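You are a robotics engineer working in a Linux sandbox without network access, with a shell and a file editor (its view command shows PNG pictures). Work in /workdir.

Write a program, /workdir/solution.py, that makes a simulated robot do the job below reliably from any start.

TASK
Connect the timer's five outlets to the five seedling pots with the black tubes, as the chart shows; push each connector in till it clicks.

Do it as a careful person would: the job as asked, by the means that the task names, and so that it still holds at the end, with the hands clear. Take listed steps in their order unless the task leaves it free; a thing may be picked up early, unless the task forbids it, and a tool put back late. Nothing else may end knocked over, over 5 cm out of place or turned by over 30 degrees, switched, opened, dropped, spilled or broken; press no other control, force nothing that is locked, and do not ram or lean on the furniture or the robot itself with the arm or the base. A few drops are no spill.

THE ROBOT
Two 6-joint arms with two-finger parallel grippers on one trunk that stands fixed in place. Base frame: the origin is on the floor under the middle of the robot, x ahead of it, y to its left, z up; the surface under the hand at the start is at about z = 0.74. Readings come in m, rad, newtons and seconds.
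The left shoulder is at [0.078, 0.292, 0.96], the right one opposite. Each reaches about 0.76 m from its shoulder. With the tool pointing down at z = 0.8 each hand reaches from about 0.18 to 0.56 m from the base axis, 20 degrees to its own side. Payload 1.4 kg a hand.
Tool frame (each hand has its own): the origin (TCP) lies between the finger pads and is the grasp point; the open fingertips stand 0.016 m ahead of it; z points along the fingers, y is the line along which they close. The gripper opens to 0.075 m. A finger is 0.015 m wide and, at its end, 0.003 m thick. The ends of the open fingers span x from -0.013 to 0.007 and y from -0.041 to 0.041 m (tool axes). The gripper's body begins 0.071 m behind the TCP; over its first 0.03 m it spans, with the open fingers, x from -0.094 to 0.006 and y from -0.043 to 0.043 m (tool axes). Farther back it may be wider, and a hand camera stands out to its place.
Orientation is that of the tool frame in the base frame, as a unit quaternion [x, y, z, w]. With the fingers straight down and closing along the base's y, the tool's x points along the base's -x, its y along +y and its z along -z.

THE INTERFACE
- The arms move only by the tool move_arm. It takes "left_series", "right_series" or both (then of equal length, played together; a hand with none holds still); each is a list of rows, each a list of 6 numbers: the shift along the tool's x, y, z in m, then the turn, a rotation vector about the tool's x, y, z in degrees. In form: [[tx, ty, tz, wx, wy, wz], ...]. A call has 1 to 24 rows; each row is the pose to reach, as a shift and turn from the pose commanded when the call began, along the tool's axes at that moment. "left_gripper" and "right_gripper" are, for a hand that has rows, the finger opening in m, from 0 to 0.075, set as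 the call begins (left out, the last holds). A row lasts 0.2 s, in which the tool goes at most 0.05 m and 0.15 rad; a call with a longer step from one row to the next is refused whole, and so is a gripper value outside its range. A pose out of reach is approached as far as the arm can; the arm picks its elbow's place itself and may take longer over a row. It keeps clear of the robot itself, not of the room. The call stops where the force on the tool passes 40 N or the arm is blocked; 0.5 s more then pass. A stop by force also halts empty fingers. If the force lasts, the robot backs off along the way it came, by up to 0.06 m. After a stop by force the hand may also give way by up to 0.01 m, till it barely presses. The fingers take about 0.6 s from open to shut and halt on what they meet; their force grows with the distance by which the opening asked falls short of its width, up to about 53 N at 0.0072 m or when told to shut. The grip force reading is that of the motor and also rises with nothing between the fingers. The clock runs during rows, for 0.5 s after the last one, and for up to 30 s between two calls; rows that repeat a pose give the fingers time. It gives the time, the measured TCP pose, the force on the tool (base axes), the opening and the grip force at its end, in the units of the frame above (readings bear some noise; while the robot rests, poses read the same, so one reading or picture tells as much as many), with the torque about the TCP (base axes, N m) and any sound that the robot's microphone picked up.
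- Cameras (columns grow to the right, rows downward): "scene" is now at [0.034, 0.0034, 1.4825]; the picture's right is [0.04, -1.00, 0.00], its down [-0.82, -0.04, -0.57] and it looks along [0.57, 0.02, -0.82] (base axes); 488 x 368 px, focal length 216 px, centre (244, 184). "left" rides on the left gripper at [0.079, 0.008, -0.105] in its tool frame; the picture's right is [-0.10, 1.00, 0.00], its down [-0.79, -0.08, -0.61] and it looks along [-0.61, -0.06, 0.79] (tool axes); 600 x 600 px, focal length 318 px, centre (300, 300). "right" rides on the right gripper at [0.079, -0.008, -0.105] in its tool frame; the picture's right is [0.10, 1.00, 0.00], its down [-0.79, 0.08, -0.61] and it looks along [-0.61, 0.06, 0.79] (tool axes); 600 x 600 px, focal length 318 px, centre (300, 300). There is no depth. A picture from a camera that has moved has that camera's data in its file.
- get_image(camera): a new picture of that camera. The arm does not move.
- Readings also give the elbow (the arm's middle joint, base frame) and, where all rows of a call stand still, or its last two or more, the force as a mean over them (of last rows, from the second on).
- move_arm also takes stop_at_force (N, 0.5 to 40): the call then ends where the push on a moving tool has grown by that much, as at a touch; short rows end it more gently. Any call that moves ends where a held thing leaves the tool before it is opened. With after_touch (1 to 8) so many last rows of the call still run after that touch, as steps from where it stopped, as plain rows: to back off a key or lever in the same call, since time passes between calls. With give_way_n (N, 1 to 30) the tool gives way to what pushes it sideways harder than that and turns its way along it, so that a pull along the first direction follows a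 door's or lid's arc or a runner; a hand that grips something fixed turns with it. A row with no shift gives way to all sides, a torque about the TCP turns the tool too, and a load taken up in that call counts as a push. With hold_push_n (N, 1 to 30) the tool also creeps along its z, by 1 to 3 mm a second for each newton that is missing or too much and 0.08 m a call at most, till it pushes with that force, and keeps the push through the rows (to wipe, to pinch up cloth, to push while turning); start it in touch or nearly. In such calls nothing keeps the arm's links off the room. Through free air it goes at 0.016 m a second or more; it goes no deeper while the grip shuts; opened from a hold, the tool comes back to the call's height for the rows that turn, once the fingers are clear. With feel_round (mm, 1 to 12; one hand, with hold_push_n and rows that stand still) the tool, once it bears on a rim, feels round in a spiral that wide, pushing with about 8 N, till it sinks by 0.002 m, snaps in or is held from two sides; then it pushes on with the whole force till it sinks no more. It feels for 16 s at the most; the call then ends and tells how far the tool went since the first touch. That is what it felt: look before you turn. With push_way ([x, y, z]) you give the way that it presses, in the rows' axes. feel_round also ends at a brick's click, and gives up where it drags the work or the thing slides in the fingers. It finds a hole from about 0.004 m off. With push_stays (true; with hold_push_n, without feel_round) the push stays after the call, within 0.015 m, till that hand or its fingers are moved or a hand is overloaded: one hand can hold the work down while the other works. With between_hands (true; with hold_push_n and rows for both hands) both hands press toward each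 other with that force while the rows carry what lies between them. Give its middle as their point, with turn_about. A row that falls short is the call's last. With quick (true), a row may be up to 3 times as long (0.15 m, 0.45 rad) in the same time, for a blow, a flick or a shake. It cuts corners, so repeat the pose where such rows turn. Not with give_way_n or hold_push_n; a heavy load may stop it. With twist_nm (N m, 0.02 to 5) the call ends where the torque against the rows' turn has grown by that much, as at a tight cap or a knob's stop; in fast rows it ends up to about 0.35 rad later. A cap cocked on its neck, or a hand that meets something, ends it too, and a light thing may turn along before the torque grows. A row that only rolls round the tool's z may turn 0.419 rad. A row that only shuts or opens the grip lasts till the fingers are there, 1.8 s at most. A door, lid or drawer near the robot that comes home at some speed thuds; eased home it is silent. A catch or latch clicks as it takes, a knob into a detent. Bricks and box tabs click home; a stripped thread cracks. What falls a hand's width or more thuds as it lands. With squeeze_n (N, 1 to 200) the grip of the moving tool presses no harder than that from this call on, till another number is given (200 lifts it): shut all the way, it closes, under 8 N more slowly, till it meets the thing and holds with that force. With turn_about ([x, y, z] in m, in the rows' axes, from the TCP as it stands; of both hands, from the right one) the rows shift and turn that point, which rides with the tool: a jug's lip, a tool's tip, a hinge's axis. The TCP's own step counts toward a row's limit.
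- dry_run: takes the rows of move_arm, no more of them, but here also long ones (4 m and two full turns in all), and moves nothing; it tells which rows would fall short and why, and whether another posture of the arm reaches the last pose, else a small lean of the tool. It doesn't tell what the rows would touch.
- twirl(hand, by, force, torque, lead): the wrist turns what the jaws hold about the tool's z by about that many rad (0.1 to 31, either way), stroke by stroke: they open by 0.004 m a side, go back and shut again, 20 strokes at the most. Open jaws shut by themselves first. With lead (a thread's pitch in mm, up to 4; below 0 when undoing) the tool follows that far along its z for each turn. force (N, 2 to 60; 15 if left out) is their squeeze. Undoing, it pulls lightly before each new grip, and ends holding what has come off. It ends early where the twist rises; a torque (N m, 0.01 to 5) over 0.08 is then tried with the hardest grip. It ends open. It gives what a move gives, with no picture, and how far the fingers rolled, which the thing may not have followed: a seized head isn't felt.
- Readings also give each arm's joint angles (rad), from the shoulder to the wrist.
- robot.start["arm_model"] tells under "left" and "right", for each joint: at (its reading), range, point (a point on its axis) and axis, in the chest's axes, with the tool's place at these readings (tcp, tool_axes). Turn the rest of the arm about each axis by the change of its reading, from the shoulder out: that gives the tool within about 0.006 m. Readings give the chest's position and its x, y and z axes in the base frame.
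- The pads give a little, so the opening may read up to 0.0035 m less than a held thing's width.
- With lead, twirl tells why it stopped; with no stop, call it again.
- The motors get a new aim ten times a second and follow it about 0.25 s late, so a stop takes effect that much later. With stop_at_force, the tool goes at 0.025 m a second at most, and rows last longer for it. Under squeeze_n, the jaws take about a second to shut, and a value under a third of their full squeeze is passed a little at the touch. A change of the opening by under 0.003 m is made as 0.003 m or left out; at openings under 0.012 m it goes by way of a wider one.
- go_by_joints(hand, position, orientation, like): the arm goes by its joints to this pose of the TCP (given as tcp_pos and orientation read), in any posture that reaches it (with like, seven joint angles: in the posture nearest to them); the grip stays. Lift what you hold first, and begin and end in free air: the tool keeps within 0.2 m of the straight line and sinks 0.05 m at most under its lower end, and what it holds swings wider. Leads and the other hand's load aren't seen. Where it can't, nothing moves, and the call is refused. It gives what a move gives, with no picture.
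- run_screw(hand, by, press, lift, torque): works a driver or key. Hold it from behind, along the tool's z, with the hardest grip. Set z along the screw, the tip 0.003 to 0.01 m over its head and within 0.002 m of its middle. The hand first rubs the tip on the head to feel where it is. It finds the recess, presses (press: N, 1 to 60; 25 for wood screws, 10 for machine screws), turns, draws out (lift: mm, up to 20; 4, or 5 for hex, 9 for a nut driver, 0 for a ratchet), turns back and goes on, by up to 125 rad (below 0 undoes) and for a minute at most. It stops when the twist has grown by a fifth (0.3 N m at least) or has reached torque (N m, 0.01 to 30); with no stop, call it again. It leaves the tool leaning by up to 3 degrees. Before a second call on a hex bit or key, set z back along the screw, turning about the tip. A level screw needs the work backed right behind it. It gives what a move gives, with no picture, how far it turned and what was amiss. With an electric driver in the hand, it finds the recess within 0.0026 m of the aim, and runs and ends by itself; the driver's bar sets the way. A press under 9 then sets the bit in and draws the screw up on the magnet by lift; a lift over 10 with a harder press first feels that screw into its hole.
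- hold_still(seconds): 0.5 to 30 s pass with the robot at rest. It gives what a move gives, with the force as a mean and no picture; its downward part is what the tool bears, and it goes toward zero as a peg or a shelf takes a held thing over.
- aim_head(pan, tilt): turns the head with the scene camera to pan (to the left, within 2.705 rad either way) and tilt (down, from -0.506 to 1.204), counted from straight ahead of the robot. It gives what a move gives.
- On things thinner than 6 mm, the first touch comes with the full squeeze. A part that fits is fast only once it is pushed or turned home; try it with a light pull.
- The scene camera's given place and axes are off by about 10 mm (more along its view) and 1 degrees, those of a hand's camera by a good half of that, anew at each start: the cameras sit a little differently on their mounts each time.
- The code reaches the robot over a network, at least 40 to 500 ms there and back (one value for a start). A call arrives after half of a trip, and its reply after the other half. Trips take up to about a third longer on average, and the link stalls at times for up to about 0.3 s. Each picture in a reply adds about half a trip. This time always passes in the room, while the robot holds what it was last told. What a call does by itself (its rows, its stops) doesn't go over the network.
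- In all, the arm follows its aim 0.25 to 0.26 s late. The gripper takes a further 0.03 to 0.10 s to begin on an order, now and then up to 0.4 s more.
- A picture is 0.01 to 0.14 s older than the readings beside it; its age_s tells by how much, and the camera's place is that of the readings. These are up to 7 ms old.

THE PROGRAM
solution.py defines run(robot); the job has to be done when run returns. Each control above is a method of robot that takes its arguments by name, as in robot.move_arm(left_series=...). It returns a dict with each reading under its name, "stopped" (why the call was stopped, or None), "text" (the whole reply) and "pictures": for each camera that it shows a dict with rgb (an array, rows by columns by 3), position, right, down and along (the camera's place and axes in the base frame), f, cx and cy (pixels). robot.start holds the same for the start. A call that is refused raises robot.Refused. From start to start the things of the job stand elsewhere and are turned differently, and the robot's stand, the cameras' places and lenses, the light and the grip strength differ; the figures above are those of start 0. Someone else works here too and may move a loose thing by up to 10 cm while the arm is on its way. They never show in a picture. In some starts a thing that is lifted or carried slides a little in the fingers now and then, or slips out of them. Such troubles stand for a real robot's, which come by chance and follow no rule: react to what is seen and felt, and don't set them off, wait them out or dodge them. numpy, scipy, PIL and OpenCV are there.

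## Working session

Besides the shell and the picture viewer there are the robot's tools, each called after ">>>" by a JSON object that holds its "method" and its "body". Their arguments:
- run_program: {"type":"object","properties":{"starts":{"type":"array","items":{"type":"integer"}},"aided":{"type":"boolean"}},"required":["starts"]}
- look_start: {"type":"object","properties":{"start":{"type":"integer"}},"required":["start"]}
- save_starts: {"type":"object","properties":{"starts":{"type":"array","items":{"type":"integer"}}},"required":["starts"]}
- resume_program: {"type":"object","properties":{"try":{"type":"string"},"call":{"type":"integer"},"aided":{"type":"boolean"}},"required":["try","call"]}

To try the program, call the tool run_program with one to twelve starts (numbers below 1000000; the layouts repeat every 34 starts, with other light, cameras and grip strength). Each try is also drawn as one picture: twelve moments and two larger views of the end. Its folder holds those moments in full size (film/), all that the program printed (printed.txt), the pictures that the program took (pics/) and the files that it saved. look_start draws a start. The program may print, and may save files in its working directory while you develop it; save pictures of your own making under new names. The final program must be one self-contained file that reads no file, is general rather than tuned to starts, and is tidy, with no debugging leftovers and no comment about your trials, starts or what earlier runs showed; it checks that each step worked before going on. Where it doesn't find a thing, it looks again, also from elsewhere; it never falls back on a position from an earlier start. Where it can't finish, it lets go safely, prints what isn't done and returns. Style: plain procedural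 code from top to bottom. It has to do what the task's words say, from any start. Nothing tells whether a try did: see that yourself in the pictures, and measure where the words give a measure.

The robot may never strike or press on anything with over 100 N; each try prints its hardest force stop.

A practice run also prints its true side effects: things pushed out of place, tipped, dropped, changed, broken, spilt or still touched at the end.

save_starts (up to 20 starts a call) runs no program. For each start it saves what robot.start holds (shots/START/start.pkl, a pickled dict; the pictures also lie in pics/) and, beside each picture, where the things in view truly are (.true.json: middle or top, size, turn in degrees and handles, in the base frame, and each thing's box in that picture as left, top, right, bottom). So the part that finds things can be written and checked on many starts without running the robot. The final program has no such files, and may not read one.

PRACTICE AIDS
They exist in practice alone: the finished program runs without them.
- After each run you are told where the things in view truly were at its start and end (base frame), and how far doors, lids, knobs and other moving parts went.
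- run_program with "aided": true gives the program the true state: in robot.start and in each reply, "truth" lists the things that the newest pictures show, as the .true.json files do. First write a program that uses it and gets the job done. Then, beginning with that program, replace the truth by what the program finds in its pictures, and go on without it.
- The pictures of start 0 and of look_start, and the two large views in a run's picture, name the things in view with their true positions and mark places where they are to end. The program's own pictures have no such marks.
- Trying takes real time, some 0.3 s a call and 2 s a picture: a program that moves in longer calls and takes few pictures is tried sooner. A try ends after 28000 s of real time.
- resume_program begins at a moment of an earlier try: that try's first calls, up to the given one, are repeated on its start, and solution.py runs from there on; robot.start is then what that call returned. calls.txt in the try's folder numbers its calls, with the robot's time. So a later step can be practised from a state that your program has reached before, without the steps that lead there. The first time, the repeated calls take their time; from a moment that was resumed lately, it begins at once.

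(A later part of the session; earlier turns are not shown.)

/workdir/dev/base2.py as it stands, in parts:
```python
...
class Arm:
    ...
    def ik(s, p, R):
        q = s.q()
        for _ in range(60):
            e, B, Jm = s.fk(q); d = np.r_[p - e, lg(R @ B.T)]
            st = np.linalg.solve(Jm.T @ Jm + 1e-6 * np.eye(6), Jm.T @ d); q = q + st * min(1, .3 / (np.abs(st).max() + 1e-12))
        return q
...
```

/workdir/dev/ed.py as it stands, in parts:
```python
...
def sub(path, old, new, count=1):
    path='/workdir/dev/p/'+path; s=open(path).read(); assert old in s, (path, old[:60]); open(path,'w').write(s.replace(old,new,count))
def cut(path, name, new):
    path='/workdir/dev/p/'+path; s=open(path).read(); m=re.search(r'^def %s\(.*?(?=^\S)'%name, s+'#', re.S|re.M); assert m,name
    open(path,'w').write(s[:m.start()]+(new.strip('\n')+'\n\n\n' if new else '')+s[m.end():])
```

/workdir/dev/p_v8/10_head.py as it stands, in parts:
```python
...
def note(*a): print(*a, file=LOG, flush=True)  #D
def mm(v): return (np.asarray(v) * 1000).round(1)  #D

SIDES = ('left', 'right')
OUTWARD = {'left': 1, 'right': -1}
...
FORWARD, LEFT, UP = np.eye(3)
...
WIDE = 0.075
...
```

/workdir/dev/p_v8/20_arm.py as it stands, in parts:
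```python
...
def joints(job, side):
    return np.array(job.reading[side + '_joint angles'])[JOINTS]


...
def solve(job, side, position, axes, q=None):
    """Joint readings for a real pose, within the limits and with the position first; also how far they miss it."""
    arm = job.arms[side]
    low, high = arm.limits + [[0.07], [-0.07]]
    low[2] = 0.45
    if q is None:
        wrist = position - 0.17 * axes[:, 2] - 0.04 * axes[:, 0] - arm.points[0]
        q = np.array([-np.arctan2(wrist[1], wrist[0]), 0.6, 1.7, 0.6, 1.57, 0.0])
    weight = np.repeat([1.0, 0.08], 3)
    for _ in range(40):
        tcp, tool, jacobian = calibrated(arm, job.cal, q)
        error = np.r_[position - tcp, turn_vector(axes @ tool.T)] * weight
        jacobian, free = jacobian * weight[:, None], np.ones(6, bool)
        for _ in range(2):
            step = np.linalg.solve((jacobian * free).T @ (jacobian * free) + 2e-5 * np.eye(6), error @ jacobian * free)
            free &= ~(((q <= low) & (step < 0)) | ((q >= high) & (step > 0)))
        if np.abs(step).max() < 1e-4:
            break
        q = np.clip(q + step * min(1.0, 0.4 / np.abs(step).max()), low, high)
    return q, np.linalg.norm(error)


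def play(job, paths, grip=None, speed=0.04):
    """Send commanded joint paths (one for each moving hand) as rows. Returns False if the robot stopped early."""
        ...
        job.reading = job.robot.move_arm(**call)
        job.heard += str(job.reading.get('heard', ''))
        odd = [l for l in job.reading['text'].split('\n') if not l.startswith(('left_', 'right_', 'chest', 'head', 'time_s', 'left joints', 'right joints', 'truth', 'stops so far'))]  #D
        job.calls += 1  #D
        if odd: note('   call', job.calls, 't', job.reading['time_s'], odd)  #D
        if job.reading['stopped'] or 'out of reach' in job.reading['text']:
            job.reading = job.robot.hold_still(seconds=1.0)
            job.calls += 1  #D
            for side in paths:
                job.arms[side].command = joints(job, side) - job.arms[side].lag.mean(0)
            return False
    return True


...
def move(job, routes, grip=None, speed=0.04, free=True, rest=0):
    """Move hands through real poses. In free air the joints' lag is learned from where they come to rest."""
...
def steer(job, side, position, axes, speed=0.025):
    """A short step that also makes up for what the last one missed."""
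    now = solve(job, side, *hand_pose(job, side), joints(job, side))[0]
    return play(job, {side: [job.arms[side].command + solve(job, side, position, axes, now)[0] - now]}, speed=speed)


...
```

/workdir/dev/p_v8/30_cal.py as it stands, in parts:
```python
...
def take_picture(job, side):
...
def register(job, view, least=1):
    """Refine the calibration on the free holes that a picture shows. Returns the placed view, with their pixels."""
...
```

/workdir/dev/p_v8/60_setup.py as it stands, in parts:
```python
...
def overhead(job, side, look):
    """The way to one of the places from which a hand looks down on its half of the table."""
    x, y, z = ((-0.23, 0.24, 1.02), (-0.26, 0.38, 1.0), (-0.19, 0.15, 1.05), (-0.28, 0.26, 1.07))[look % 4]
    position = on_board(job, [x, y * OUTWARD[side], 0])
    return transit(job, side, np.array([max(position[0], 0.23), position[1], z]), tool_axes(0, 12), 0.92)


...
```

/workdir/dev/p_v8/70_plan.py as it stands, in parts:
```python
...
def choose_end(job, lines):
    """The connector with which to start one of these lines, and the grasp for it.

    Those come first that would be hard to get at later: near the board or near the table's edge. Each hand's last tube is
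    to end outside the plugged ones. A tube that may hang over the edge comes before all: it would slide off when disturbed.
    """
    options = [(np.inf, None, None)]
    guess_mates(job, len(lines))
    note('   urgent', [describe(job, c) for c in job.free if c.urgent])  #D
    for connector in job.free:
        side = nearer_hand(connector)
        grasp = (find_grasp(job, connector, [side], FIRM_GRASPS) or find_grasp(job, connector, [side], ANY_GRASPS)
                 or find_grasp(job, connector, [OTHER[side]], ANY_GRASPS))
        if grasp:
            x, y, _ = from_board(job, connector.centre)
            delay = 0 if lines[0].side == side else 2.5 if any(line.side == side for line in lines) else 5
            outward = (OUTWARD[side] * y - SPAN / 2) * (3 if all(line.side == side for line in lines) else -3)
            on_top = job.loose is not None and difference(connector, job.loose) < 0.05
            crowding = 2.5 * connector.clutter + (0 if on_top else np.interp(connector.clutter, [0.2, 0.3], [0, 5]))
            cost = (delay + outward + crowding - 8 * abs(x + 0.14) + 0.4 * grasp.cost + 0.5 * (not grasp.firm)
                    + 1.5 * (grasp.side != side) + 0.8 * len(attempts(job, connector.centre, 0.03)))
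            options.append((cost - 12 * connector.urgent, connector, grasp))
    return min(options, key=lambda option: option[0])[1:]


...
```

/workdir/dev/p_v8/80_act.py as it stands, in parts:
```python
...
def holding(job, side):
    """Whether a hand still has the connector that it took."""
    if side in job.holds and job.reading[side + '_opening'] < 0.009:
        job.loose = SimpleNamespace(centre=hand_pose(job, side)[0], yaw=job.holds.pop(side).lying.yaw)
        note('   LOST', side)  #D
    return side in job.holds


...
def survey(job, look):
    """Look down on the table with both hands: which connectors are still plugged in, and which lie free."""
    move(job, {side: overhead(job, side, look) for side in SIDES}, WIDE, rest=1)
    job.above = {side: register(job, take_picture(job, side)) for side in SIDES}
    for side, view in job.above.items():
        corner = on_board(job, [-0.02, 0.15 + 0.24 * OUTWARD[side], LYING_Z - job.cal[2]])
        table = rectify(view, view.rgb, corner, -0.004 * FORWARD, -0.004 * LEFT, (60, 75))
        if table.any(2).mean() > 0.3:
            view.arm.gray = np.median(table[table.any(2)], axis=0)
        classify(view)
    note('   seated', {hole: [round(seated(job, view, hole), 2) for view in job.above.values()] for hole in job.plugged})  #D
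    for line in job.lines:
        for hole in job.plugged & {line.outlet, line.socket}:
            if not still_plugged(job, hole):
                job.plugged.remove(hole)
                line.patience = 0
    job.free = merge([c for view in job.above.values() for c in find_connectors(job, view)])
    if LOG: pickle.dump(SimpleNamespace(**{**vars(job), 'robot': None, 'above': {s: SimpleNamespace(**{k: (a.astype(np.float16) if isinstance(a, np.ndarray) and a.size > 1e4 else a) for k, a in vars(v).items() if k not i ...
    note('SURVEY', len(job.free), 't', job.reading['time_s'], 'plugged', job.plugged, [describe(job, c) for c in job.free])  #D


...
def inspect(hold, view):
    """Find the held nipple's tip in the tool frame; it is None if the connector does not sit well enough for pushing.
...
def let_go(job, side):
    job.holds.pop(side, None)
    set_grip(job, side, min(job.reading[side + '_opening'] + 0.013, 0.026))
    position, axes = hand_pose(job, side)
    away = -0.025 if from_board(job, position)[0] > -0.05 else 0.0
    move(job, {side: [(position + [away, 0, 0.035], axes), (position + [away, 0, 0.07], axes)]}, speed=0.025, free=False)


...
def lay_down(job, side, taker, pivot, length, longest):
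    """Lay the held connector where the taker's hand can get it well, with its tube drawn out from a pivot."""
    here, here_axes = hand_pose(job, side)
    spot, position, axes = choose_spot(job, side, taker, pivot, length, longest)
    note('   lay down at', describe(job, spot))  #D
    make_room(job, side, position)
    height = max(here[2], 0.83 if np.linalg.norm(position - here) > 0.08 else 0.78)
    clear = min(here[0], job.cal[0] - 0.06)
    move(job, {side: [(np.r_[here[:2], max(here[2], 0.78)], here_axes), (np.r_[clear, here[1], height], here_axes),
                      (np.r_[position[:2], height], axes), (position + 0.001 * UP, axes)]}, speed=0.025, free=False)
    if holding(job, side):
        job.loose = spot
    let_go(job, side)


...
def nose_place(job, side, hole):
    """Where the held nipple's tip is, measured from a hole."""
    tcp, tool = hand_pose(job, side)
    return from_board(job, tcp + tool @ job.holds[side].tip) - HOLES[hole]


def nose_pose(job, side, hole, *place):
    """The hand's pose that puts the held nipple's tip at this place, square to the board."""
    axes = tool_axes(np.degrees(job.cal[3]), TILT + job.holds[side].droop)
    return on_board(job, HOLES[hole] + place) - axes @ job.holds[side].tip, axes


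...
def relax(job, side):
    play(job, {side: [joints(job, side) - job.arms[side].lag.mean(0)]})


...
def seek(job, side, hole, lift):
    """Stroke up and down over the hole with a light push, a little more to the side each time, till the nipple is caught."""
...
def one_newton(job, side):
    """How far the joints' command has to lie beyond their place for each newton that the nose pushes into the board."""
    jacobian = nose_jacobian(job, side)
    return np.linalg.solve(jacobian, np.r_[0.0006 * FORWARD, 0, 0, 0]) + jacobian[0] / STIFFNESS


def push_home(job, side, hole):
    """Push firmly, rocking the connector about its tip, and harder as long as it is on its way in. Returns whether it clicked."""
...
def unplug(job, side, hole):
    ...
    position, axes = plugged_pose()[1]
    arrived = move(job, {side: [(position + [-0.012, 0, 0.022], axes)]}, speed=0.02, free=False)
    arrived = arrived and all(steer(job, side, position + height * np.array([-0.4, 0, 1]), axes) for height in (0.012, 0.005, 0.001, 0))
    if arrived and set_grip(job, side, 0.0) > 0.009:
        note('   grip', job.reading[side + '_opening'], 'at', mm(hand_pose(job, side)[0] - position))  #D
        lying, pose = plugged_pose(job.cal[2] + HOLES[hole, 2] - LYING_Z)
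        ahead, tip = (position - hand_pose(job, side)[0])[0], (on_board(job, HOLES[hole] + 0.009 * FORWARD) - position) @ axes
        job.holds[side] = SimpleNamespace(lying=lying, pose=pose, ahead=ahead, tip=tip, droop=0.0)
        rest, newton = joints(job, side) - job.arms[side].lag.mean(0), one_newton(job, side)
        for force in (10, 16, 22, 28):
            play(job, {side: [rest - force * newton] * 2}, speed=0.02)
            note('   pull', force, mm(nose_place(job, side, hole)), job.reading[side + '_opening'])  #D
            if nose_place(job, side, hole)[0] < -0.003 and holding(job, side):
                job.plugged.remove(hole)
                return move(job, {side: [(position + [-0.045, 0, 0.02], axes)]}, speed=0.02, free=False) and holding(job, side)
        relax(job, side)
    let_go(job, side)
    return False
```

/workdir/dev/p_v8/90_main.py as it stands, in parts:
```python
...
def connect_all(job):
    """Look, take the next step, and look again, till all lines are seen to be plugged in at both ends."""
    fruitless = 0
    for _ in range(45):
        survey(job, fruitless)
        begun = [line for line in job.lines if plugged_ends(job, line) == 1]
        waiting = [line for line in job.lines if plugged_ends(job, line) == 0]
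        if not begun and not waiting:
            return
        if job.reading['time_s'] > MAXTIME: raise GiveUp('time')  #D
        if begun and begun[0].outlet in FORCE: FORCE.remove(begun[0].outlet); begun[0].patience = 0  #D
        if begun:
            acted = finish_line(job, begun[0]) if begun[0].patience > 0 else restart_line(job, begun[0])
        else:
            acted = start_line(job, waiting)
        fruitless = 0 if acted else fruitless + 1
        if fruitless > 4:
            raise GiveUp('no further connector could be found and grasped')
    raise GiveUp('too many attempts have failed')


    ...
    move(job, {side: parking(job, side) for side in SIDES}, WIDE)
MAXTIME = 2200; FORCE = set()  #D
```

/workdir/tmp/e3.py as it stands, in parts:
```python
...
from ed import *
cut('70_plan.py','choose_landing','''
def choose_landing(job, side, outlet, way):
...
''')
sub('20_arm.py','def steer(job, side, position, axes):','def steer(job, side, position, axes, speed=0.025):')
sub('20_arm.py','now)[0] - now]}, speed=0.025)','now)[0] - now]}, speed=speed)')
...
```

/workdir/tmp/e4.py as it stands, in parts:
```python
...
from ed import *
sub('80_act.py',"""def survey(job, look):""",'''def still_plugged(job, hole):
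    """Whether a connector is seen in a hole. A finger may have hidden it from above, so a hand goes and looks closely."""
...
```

View /workdir/tmp/a.png

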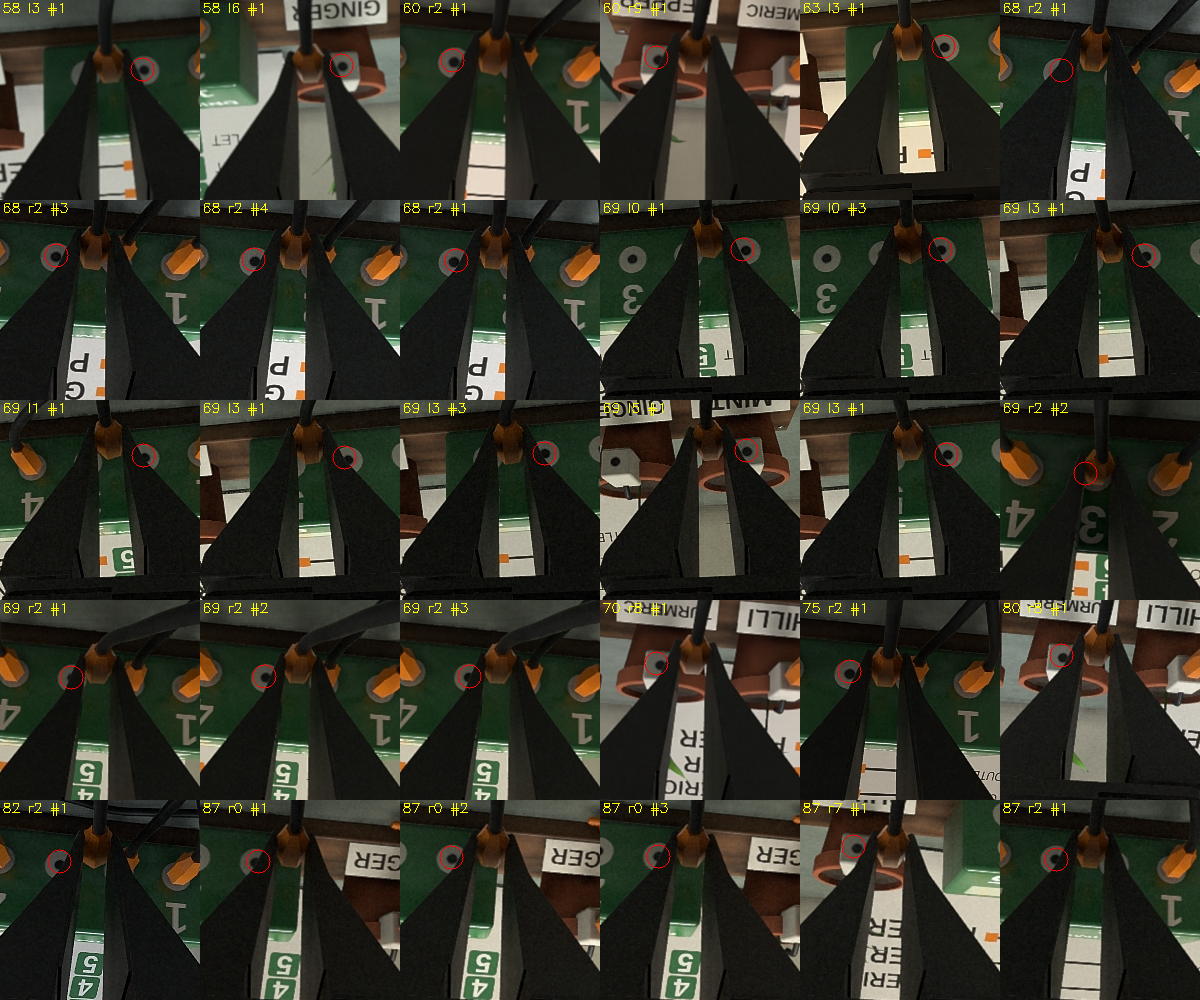

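```bash
cd /workdir && python3 - <<'E'
import sys; sys.path.insert(0,'dev')
from ed import sub,cut
cut('80_act.py','insert','''def sight_hole(job, side, hole):
    """Look at a hole and at the held connector beside it, from further aside while a finger hides it. Returns whether both are fit."""
    for beside in (0.023, 0.027, 0.031):
        route = [nose_pose(job, side, hole, -0.025, -(beside + extra) * OUTWARD[side], 0.013) for extra in (0.008, 0)]
        if not move(job, {side: route}, speed=0.03, rest=1) or not holding(job, side):
            return False
        view = register(job, take_picture(job, side))
        inspect(job.holds[side], view)
        if job.holds[side].tip is None:
            return False
        if hole in view.holes:
            return True
    return False


def pull_out(job, side, hole):
    """Pull the held connector straight back, harder each time. Returns whether it has come out of the hole and is still held."""
    rest, newton = joints(job, side) - job.arms[side].lag.mean(0), one_newton(job, side)
    for force in (10, 16, 22, 28):
        play(job, {side: [rest - force * newton] * 2}, speed=0.02)
        note('   pull', force, mm(nose_place(job, side, hole)), job.reading[side + '_opening'])  #D
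        if not holding(job, side) or nose_place(job, side, hole)[0] < -0.003:
            return holding(job, side)
    relax(job, side)
    return False


def insert(job, side, hole):
    """Push the held connector into the hole before which it waits, and let go of it. Returns whether it clicked."""
    note('INSERT', side, hole, 't', job.reading['time_s'], 'call', job.calls)  #D
    for lift in (0.0013, 0.0038, -0.0012, 0.0013):
        if not sight_hole(job, side, hole):
            return False
        clicked = seek(job, side, hole, lift) and push_home(job, side, hole)
        relax(job, side)
        if clicked:
            job.plugged.add(hole)
            job.tried = []
            let_go(job, side)
            return True
        if not holding(job, side):
            return False
        move(job, {side: [nose_pose(job, side, hole, -0.022, *nose_place(job, side, hole)[1:])]}, speed=0.01, free=False)
        note('   back', mm(nose_place(job, side, hole)))  #D
        if not holding(job, side) or (nose_place(job, side, hole)[0] > -0.003 and not pull_out(job, side, hole)):
            return False
    return False
''')
sub('80_act.py','''        rest, newton = joints(job, side) - job.arms[side].lag.mean(0), one_newton(job, side)
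        for force in (10, 16, 22, 28):
            play(job, {side: [rest - force * newton] * 2}, speed=0.02)
            note('   pull', force, mm(nose_place(job, side, hole)), job.reading[side + '_opening'])  #D
            if nose_place(job, side, hole)[0] < -0.003 and holding(job, side):
                job.plugged.remove(hole)
                return move(job, {side: [(position + [-0.045, 0, 0.02], axes)]}, speed=0.02, free=False) and holding(job, side)
        relax(job, side)
''','''        if pull_out(job, side, hole):
            job.plugged.remove(hole)
            return move(job, {side: [(position + [-0.045, 0, 0.02], axes)]}, speed=0.02, free=False) and holding(job, side)
''')
sub('80_act.py','''    move(job, {side: overhead(job, side, look) for side in SIDES}, WIDE, rest=1)
''','''    for _ in range(2):
        if move(job, {side: overhead(job, side, look) for side in SIDES}, WIDE, rest=1):
            break
''')
sub('80_act.py','''    move(job, {side: [(np.r_[here[:2], max(here[2], 0.78)], here_axes), (np.r_[clear, here[1], height], here_axes),
                      (np.r_[position[:2], height], axes), (position + 0.001 * UP, axes)]}, speed=0.025, free=False)
''','''    route = [(np.r_[here[:2], max(here[2], 0.78)], here_axes), (np.r_[clear, here[1], height], here_axes),
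             (np.r_[position[:2], height], axes), (position + 0.014 * UP, axes)]
    if move(job, {side: route}, speed=0.025, free=False):
        steer(job, side, position + 0.001 * UP, axes, 0.005)
''')
sub('20_arm.py','''            for side in paths:
                job.arms[side].command = joints(job, side) - job.arms[side].lag.mean(0)
''','''            for side, arm in job.arms.items():
                arm.command = joints(job, side) - arm.lag.mean(0)
''')
E
grep -n "def cut" -A14 dev/ed.py; grep -h -o -E "\['(stopped|row|.*out of reach).{0,230}" runs/03[4-7]_*/log.txt | sed -E 's/[0-9]+(\.[0-9]+)?/N/g' | sort | uniq -c | sort -rn | head -20
```

```text
4:def cut(path, name, new):
5-    path='/workdir/dev/p/'+path; s=open(path).read(); m=re.search(r'^def %s\(.*?(?=^\S)'%name, s+'#', re.S|re.M); assert m,name
6-    open(path,'w').write(s[:m.start()]+(new.strip('\n')+'\n\n\n' if new else '')+s[m.end():])
      2 ['stopped in row N (right hand): the held thing left the tool; the commanded pose is now the measured one']
      2 ['stopped in row N (right hand): the arm was blocked; the commanded pose is now the measured one']
      1 ['stopped in row N (right hand): the force on the tool passed its limit at N N (the readings are from after the stop); the commanded pose is now the measured one']
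      1 ['stopped in row N (left hand): the held thing left the tool; the commanded pose is now the measured one']
      1 ['right hand out of reach, approached as far as the arm can: row N (row N: the arm would meet the other arm; short by N m and N rad)']
      1 ['left hand out of reach, approached as far as the arm can: row N (row N: the arm would meet the other arm; short by N m and N rad)', 'right hand out of reach, approached as far as the arm can: row N (row N: the arm would meet the other arm; short by N m and N rad)', 'stopped in row N (left hand): the arm was blocked (arm near the other arm); the commanded pose is now the measu
```

```bash
cd /workdir && python3 - <<'E'
import sys; sys.path.insert(0,'dev')
from ed import sub,cut
sub('70_plan.py','''            cost = (delay + outward + crowding - 8 * abs(x + 0.14) + 0.4 * grasp.cost + 0.5 * (not grasp.firm)
''','''            exposure = 8 * abs(x + 0.14) + np.interp(x, [-0.06, -0.03], [0, 3])
            cost = (delay + outward + crowding - exposure + 0.4 * grasp.cost + 0.5 * (not grasp.firm)
''')
sub('90_main.py','for _ in range(45):','for _ in range(60):')
sub('90_main.py','MAXTIME = 2200','MAXTIME = 2600')
E
python3 dev/build.py && python3 tmp/lint.py; cat dev/p/40_see.py dev/p/50_chart.py
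```

```text
1407 lines
unused local run None
unused top set()
longest 143
# ---------------------------------------------------------------- seeing connectors

def classify(view):
    """Adds for each pixel how orange it is, how lit for its surround, and its weight: a dark one may be a tube in front."""
    red, green, blue = np.moveaxis(view.rgb / view.arm.gray, 2, 0).astype(np.float32)
    orange = np.minimum((red - blue) / 1.24, (red - green) / 0.75)
    total = blue + 0.64 * orange
    surround = cv2.medianBlur(np.clip(100 * total, 50, 130).astype(np.uint8), 101) / np.float32(100)
    view.orange = np.clip((orange / np.maximum(total, 0.55) - 0.2) / 0.4, 0, 1)
    view.lit = np.clip((total / surround - 0.38) / 0.3, 0, 1)
    view.weight, view.bare = np.maximum(np.maximum(view.lit, view.orange), 0.4), view.lit * (1 - view.orange)
    return view


def connector_axes(yaw):
    return turn(UP * np.radians(yaw))


def silhouette(view, centre, axes, pixels):
    """Signed distance of pixels from a connector's outline."""
    angles = np.radians(np.arange(0, 360, 60))
    distance = np.inf
    for rings in (BODY, NIPPLE):
        points = np.array([[station, radius * np.cos(a), radius * np.sin(a)] for station, radius in rings for a in angles])
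        corners = project(view, centre + points @ axes.T)
        corners = corners[cv2.convexHull(corners.astype(np.float32), returnPoints=False)[:, 0]]
        normals = (np.roll(corners, -1, 0) - corners)[:, ::-1] * [1, -1]
        normals /= np.linalg.norm(normals, axis=1)[:, None] + 1e-9
        distance = np.minimum(distance, (pixels @ normals.T - np.sum(normals * corners, axis=1)).max(1))
    return distance


def fit_connector(view, centre, yaw):
    """Fit the outline of a connector that lies on the table to the picture, from a first guess."""
    middle = project(view, centre)
    scale = view.f / max(np.linalg.norm(centre - view.position), 0.08)
    low, high = np.clip([middle - 0.05 * scale, middle + 0.05 * scale], 0, 599).astype(int)
    pixels = np.mgrid[low[0]:high[0] + 1, low[1]:high[1] + 1].reshape(2, -1).T
    pixels = pixels[silhouette(view, centre, connector_axes(yaw), pixels) < 0.007 * scale + 2]
    orange, weight = view.orange[pixels[:, 1], pixels[:, 0]], view.weight[pixels[:, 1], pixels[:, 0]]

    def pose(p):
        return centre + [0.01 * p[0], 0.01 * p[1], 0], connector_axes(yaw + 23 * p[2])

    def misfit(p):
        covered = 0.5 - 0.5 * np.tanh(silhouette(view, *pose(p), pixels) / 1.1)
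        return np.r_[(covered - orange) * weight * (1 - 0.3 * orange), p]

    best = least_squares(misfit, np.full(3, 1e-3), method='lm', xtol=1e-3, ftol=1e-3, max_nfev=80).x
    centre, axes = pose(best)
    distance = silhouette(view, centre, axes, pixels)
    inside, border = distance < 0, (distance > 0.7) & (distance < 0.7 + 0.003 * scale)
    return SimpleNamespace(
        centre=centre, axes=axes, yaw=wrap(yaw + 23 * best[2]), pixels=pixels[distance < 1.5], distance=view.f / scale, side=view.arm.side,
        score=np.sum(weight * (2 * orange - 1) * inside) / max(inside.sum(), 150e-6 * scale ** 2),
        spill=np.sum((weight * orange)[border]) / max(border.sum(), 1))


def find_root(view, centre, axes):
    """Where the black tube leaves a held connector's tail, as (y, z) from where it is expected, and how clearly."""
    step, corner = 0.0002, np.array([-0.023, 0.008, 0.013])
    tint = view.rgb @ ([1, 0, -1] / view.arm.gray).astype(np.float32)
    tail = rectify(view, tint, centre + axes @ corner, -step * axes[:, 2], -step * axes[:, 1], (131, 81))
    i, j = np.indices((61, 61)) - 30
    radius = step * np.hypot(i, j)
    arch, core = (i < 0.3 * np.abs(j)) & (np.abs(radius - 0.004) < 0.0008), radius < 0.0026
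    outer, inner = (cv2.filter2D(tail, -1, mask / mask.sum())[15:-15, 20:-20] for mask in (arch, core))
    score = (outer - inner) / (np.abs(outer) + np.abs(inner) + 0.1) - 0.025 * np.maximum(np.abs(np.arange(41) - 20) - 10, 0)
    row, column = np.unravel_index(score.argmax(), score.shape)
    return corner[1:] - step * np.array([column + 20, row + 15]), score.max()


def sample(view, image, connector, stations, offsets):
    """The mean of a picture over a grid of places along and beside a connector."""
    points = np.array([[s, o, -0.002] for s in stations for o in offsets])
    pixels = np.clip(project(view, connector.centre + points @ connector.axes.T).round(), 0, 599).astype(int)
    return image[pixels[:, 1], pixels[:, 0]].mean()


def seated(job, view, hole):
    """The share of orange where a connector in this hole would be seen."""
    spot = SimpleNamespace(centre=on_board(job, HOLES[hole] + [-0.013, 0, 0.002]), axes=turn(UP * job.cal[3]))
    if np.abs(project(view, spot.centre) - view.centre).max() > 285:
        return 0.0
    return max(sample(view, view.orange, spot, np.linspace(-0.008, 0.008, 5) + along, np.linspace(-0.003, 0.003, 3) + aside)
               for along in (-0.005, 0, 0.005) for aside in (-0.005, 0, 0.005))


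def orange_bars(view, origin, shape, least, step=0.0015):
    """Places and directions of connector-sized orange bars on the table, the clearest first."""
    top = rectify(view, view.weight * (2 * view.orange - 1), origin, -FORWARD * step, -LEFT * step, shape)
    grid = -step * (np.moveaxis(np.indices((31, 31)), 0, 2) - 15)
    scores = []
    for yaw in range(0, 180, 15):
        along, across = np.abs(grid @ heading(yaw)[:2]), np.abs(grid @ heading(yaw + 90)[:2])
        body, flanks = (along < 0.014) & (across < 0.0055), (along < 0.014) & (np.abs(across - 0.0115) < 0.0025)
        scores.append(cv2.filter2D(top, -1, body / body.sum() - 0.3 * flanks / flanks.sum()))
    best = np.max(scores, axis=0)
    peaks = sorted(np.argwhere((best > least) & (best == cv2.dilate(best, np.ones((9, 9))))), key=lambda peak: -best[tuple(peak)])
    return [(origin - step * np.array([i, j, 0]), 15 * np.argmax([s[i, j] for s in scores])) for i, j in peaks]


def find_connectors(job, view, near=None):
    """The connectors that lie free in front of the board, or only those near an earlier sighting."""
    classify(view)
    origin, shape, least = (job.cal[:2] + [0.15, 0.62], (340, 860), 0.35) if near is None else (near.centre[:2] + 0.075, (100, 100), 0.2)
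    for h in job.plugged:
        ends = project(view, on_board(job, HOLES[h] + [[0.004, 0, 0], [-0.03, 0, 0]])).round().astype(int)
        width = 0.02 * view.f / np.linalg.norm(on_board(job, HOLES[h]) - view.position)
        cv2.line(view.weight, tuple(map(int, ends[0])), tuple(map(int, ends[1])), 0, int(width) + 2)
    found = []
    for _ in range(2):
        for centre, yaw in orange_bars(view, np.r_[origin, LYING_Z], shape, least):
            x, y, _ = from_board(job, centre + np.outer([0, 0.06], (view.position - centre) / (view.position - centre)[2])).T
            column, row = np.clip(project(view, centre).round(), 0, 599).astype(int)
            if np.any((x > -0.002) & (np.abs(y + 0.045) < 0.355)) or view.weight[row, column] == 0:
                continue
            fits = [fit_connector(view, centre + shift * heading(way), way) for way in (yaw, yaw + 180) for shift in (-0.002, 0.008)]
            fit = max(fits, key=lambda f: f.score - f.spill - 0.2 * sample(view, view.lit, f, [-0.022, -0.025, -0.028], [0])
                      - (0.0008 * abs(wrap(f.yaw - near.yaw)) if near else 0))
            if fit.score > least and fit.spill < 0.5:
                beside = [sample(view, view.lit, fit, np.linspace(-0.014, 0.004, 7), [offset]) for offset in (-0.016, -0.012, 0, 0.012, 0.016)]
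                fit.clutter = 2 * fit.spill + 1 - (min(beside) + np.mean(beside)) / 2
                view.weight[fit.pixels[:, 1], fit.pixels[:, 0]] = 0
                found.append(fit)
    return found


def merge(sightings):
    """One entry for each connector, from the nearer and clearer view."""
    merged = []
    for new in sorted(sightings, key=lambda c: c.distance / c.score):
        if all(old.side == new.side or np.linalg.norm((old.centre - new.centre)[:2]) > 0.025 for old in merged):
            merged.append(new)
    return merged


# ---------------------------------------------------------------- reading the chart

def find_marks(face):
    """The chart's orange squares in an upright picture: two columns of five, or None."""
    tint = cv2.GaussianBlur((face[..., 0] - face[..., 2]) / (face[..., 0] + face[..., 2] + 20), (0, 0), 2)
    ring = np.abs(np.hypot(*(np.indices((25, 25)) - 12)) - 11) < 0.8
    contrast = cv2.blur(tint, (5, 5)) - cv2.dilate(tint, ring.astype(np.uint8))
    dots = np.argwhere((contrast > 0.1) & (contrast == cv2.dilate(contrast, np.ones((13, 13)))))[:, ::-1].astype(float)
    for dot in dots:
        patch = cv2.getRectSubPix(tint, (17, 17), tuple(dot))
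        weight = np.clip(patch - 0.5 * (patch.min() + patch[8, 8]), 1e-9, None)
        dot += np.sum(weight * (np.indices((17, 17))[::-1] - 8), axis=(1, 2)) / weight.sum()
    columns = []
    for top, bottom in itertools.permutations(dots, 2):
        misses = np.linalg.norm(dots - np.linspace(top, bottom, 5)[:, None], axis=2)
        if (bottom - top)[1] > 2 * abs(bottom - top)[0] and misses.min(1).max() < 0.05 * (bottom - top)[1]:
            columns.append(dots[misses.argmin(1)])
    return np.vstack(sorted(columns, key=lambda column: column[0, 0])) if len(columns) == 2 else None


def chart_words(job, view):
    """Pictures of the words in the chart's five rows, cut to their ink; none if the view doesn't show the chart well."""
    step, pitch = 0.0008, 40
    face = rectify(view, view.rgb, on_board(job, [0.2, 0.4, 0.3]), -UP * step, -LEFT * step, (350, 1000))
    marks = find_marks(face)
    if marks is None:
        return []
    grid = pitch * np.array([[x, row + 0.5] for x in (-2.4, -0.3) for row in range(5)])
    sheet = cv2.warpPerspective(face[..., 1], cv2.findHomography(marks, grid)[0], (int(5.1 * pitch), 5 * pitch))
    words = []
    for band in np.split(sheet, 5):
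        ink = (band < np.mean(np.percentile(band, [2, 70]))).astype(np.uint8)
        x, y, width, height = cv2.connectedComponentsWithStats(ink)[2][1:, :4].T
        letters = (y > 0) & (y + height < pitch) & (x > 0) & (x + width < band.shape[1]) & (height > 0.4 * pitch)
        if not letters.any():
            return []
        rows, columns = (slice(low[letters].min() - 1, (low + size)[letters].max() + 1) for low, size in ((y, height), (x, width)))
        words.append(band[rows, columns])
    return words


def label_strip(job, views, socket):
    """The label under a socket as each of the views shows it, one below the other."""
    step = 0.0006
    corner = on_board(job, LABEL + HOLES[socket, 1] * LEFT + 0.042 * LEFT + 0.015 * LABEL_UP)
    return np.vstack([rectify(view, view.rgb[..., 1], corner, -step * LABEL_UP, -step * LEFT, (50, 140)) for view in views])


def likeness(word, strip):
    """How well a word from the chart, at the size that suits best, matches a label."""
    sizes = [(width, round(width * stretch * word.shape[0] / word.shape[1])) for width in range(60, 122, 2) for stretch in (0.9, 1.1)]
    return max(cv2.matchTemplate(strip, cv2.resize(word, size, interpolation=cv2.INTER_AREA), cv2.TM_CCOEFF_NORMED).max() for size in sizes)


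def match_chart(job, chart, views):
    """The socket for each outlet, by matching the words in a view of the chart with the labels; None if that is in doubt."""
    words = chart_words(job, chart)
    if not words:
        return None
    strips = [label_strip(job, views, socket) for socket in range(5, 10)]
    scores = np.array([[likeness(word, strip) for strip in strips] for word in words])
    rows, labels = linear_sum_assignment(-scores)
    sure = scores[rows, labels] > np.maximum(0.72, np.sort(scores)[:, -2] + 0.15)
    note('CHART', labels + 5, scores[rows, labels].round(2), np.sort(scores)[:, -2].round(2))  #D
    return (labels + 5).tolist() if sure.sum() >= 4 else None


def read_chart(job, views):
    """Read the chart in the views at hand, the highest first, and failing that in new ones."""
    for chart in sorted(views, key=lambda view: -view.position[2]):
        sockets = match_chart(job, chart, views)
        if sockets is not None:
            return sockets
    for (y, yaw), side in itertools.product(((0.0, 0), (0.17, -20), (0.17, 5)), SIDES):
        out = OUTWARD[side]
        views = views + [look_from(job, side, (-0.14, (y + 0.08) * out, 0.9), yaw * out, 30),
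                         look_from(job, side, (-0.12, y * out, 1.06), yaw * out, 58)]
        move(job, {side: parking(job, side)})
        sockets = match_chart(job, views[-1], views)
        if sockets is not None:
            return sockets
    raise GiveUp('the chart could not be read')
```

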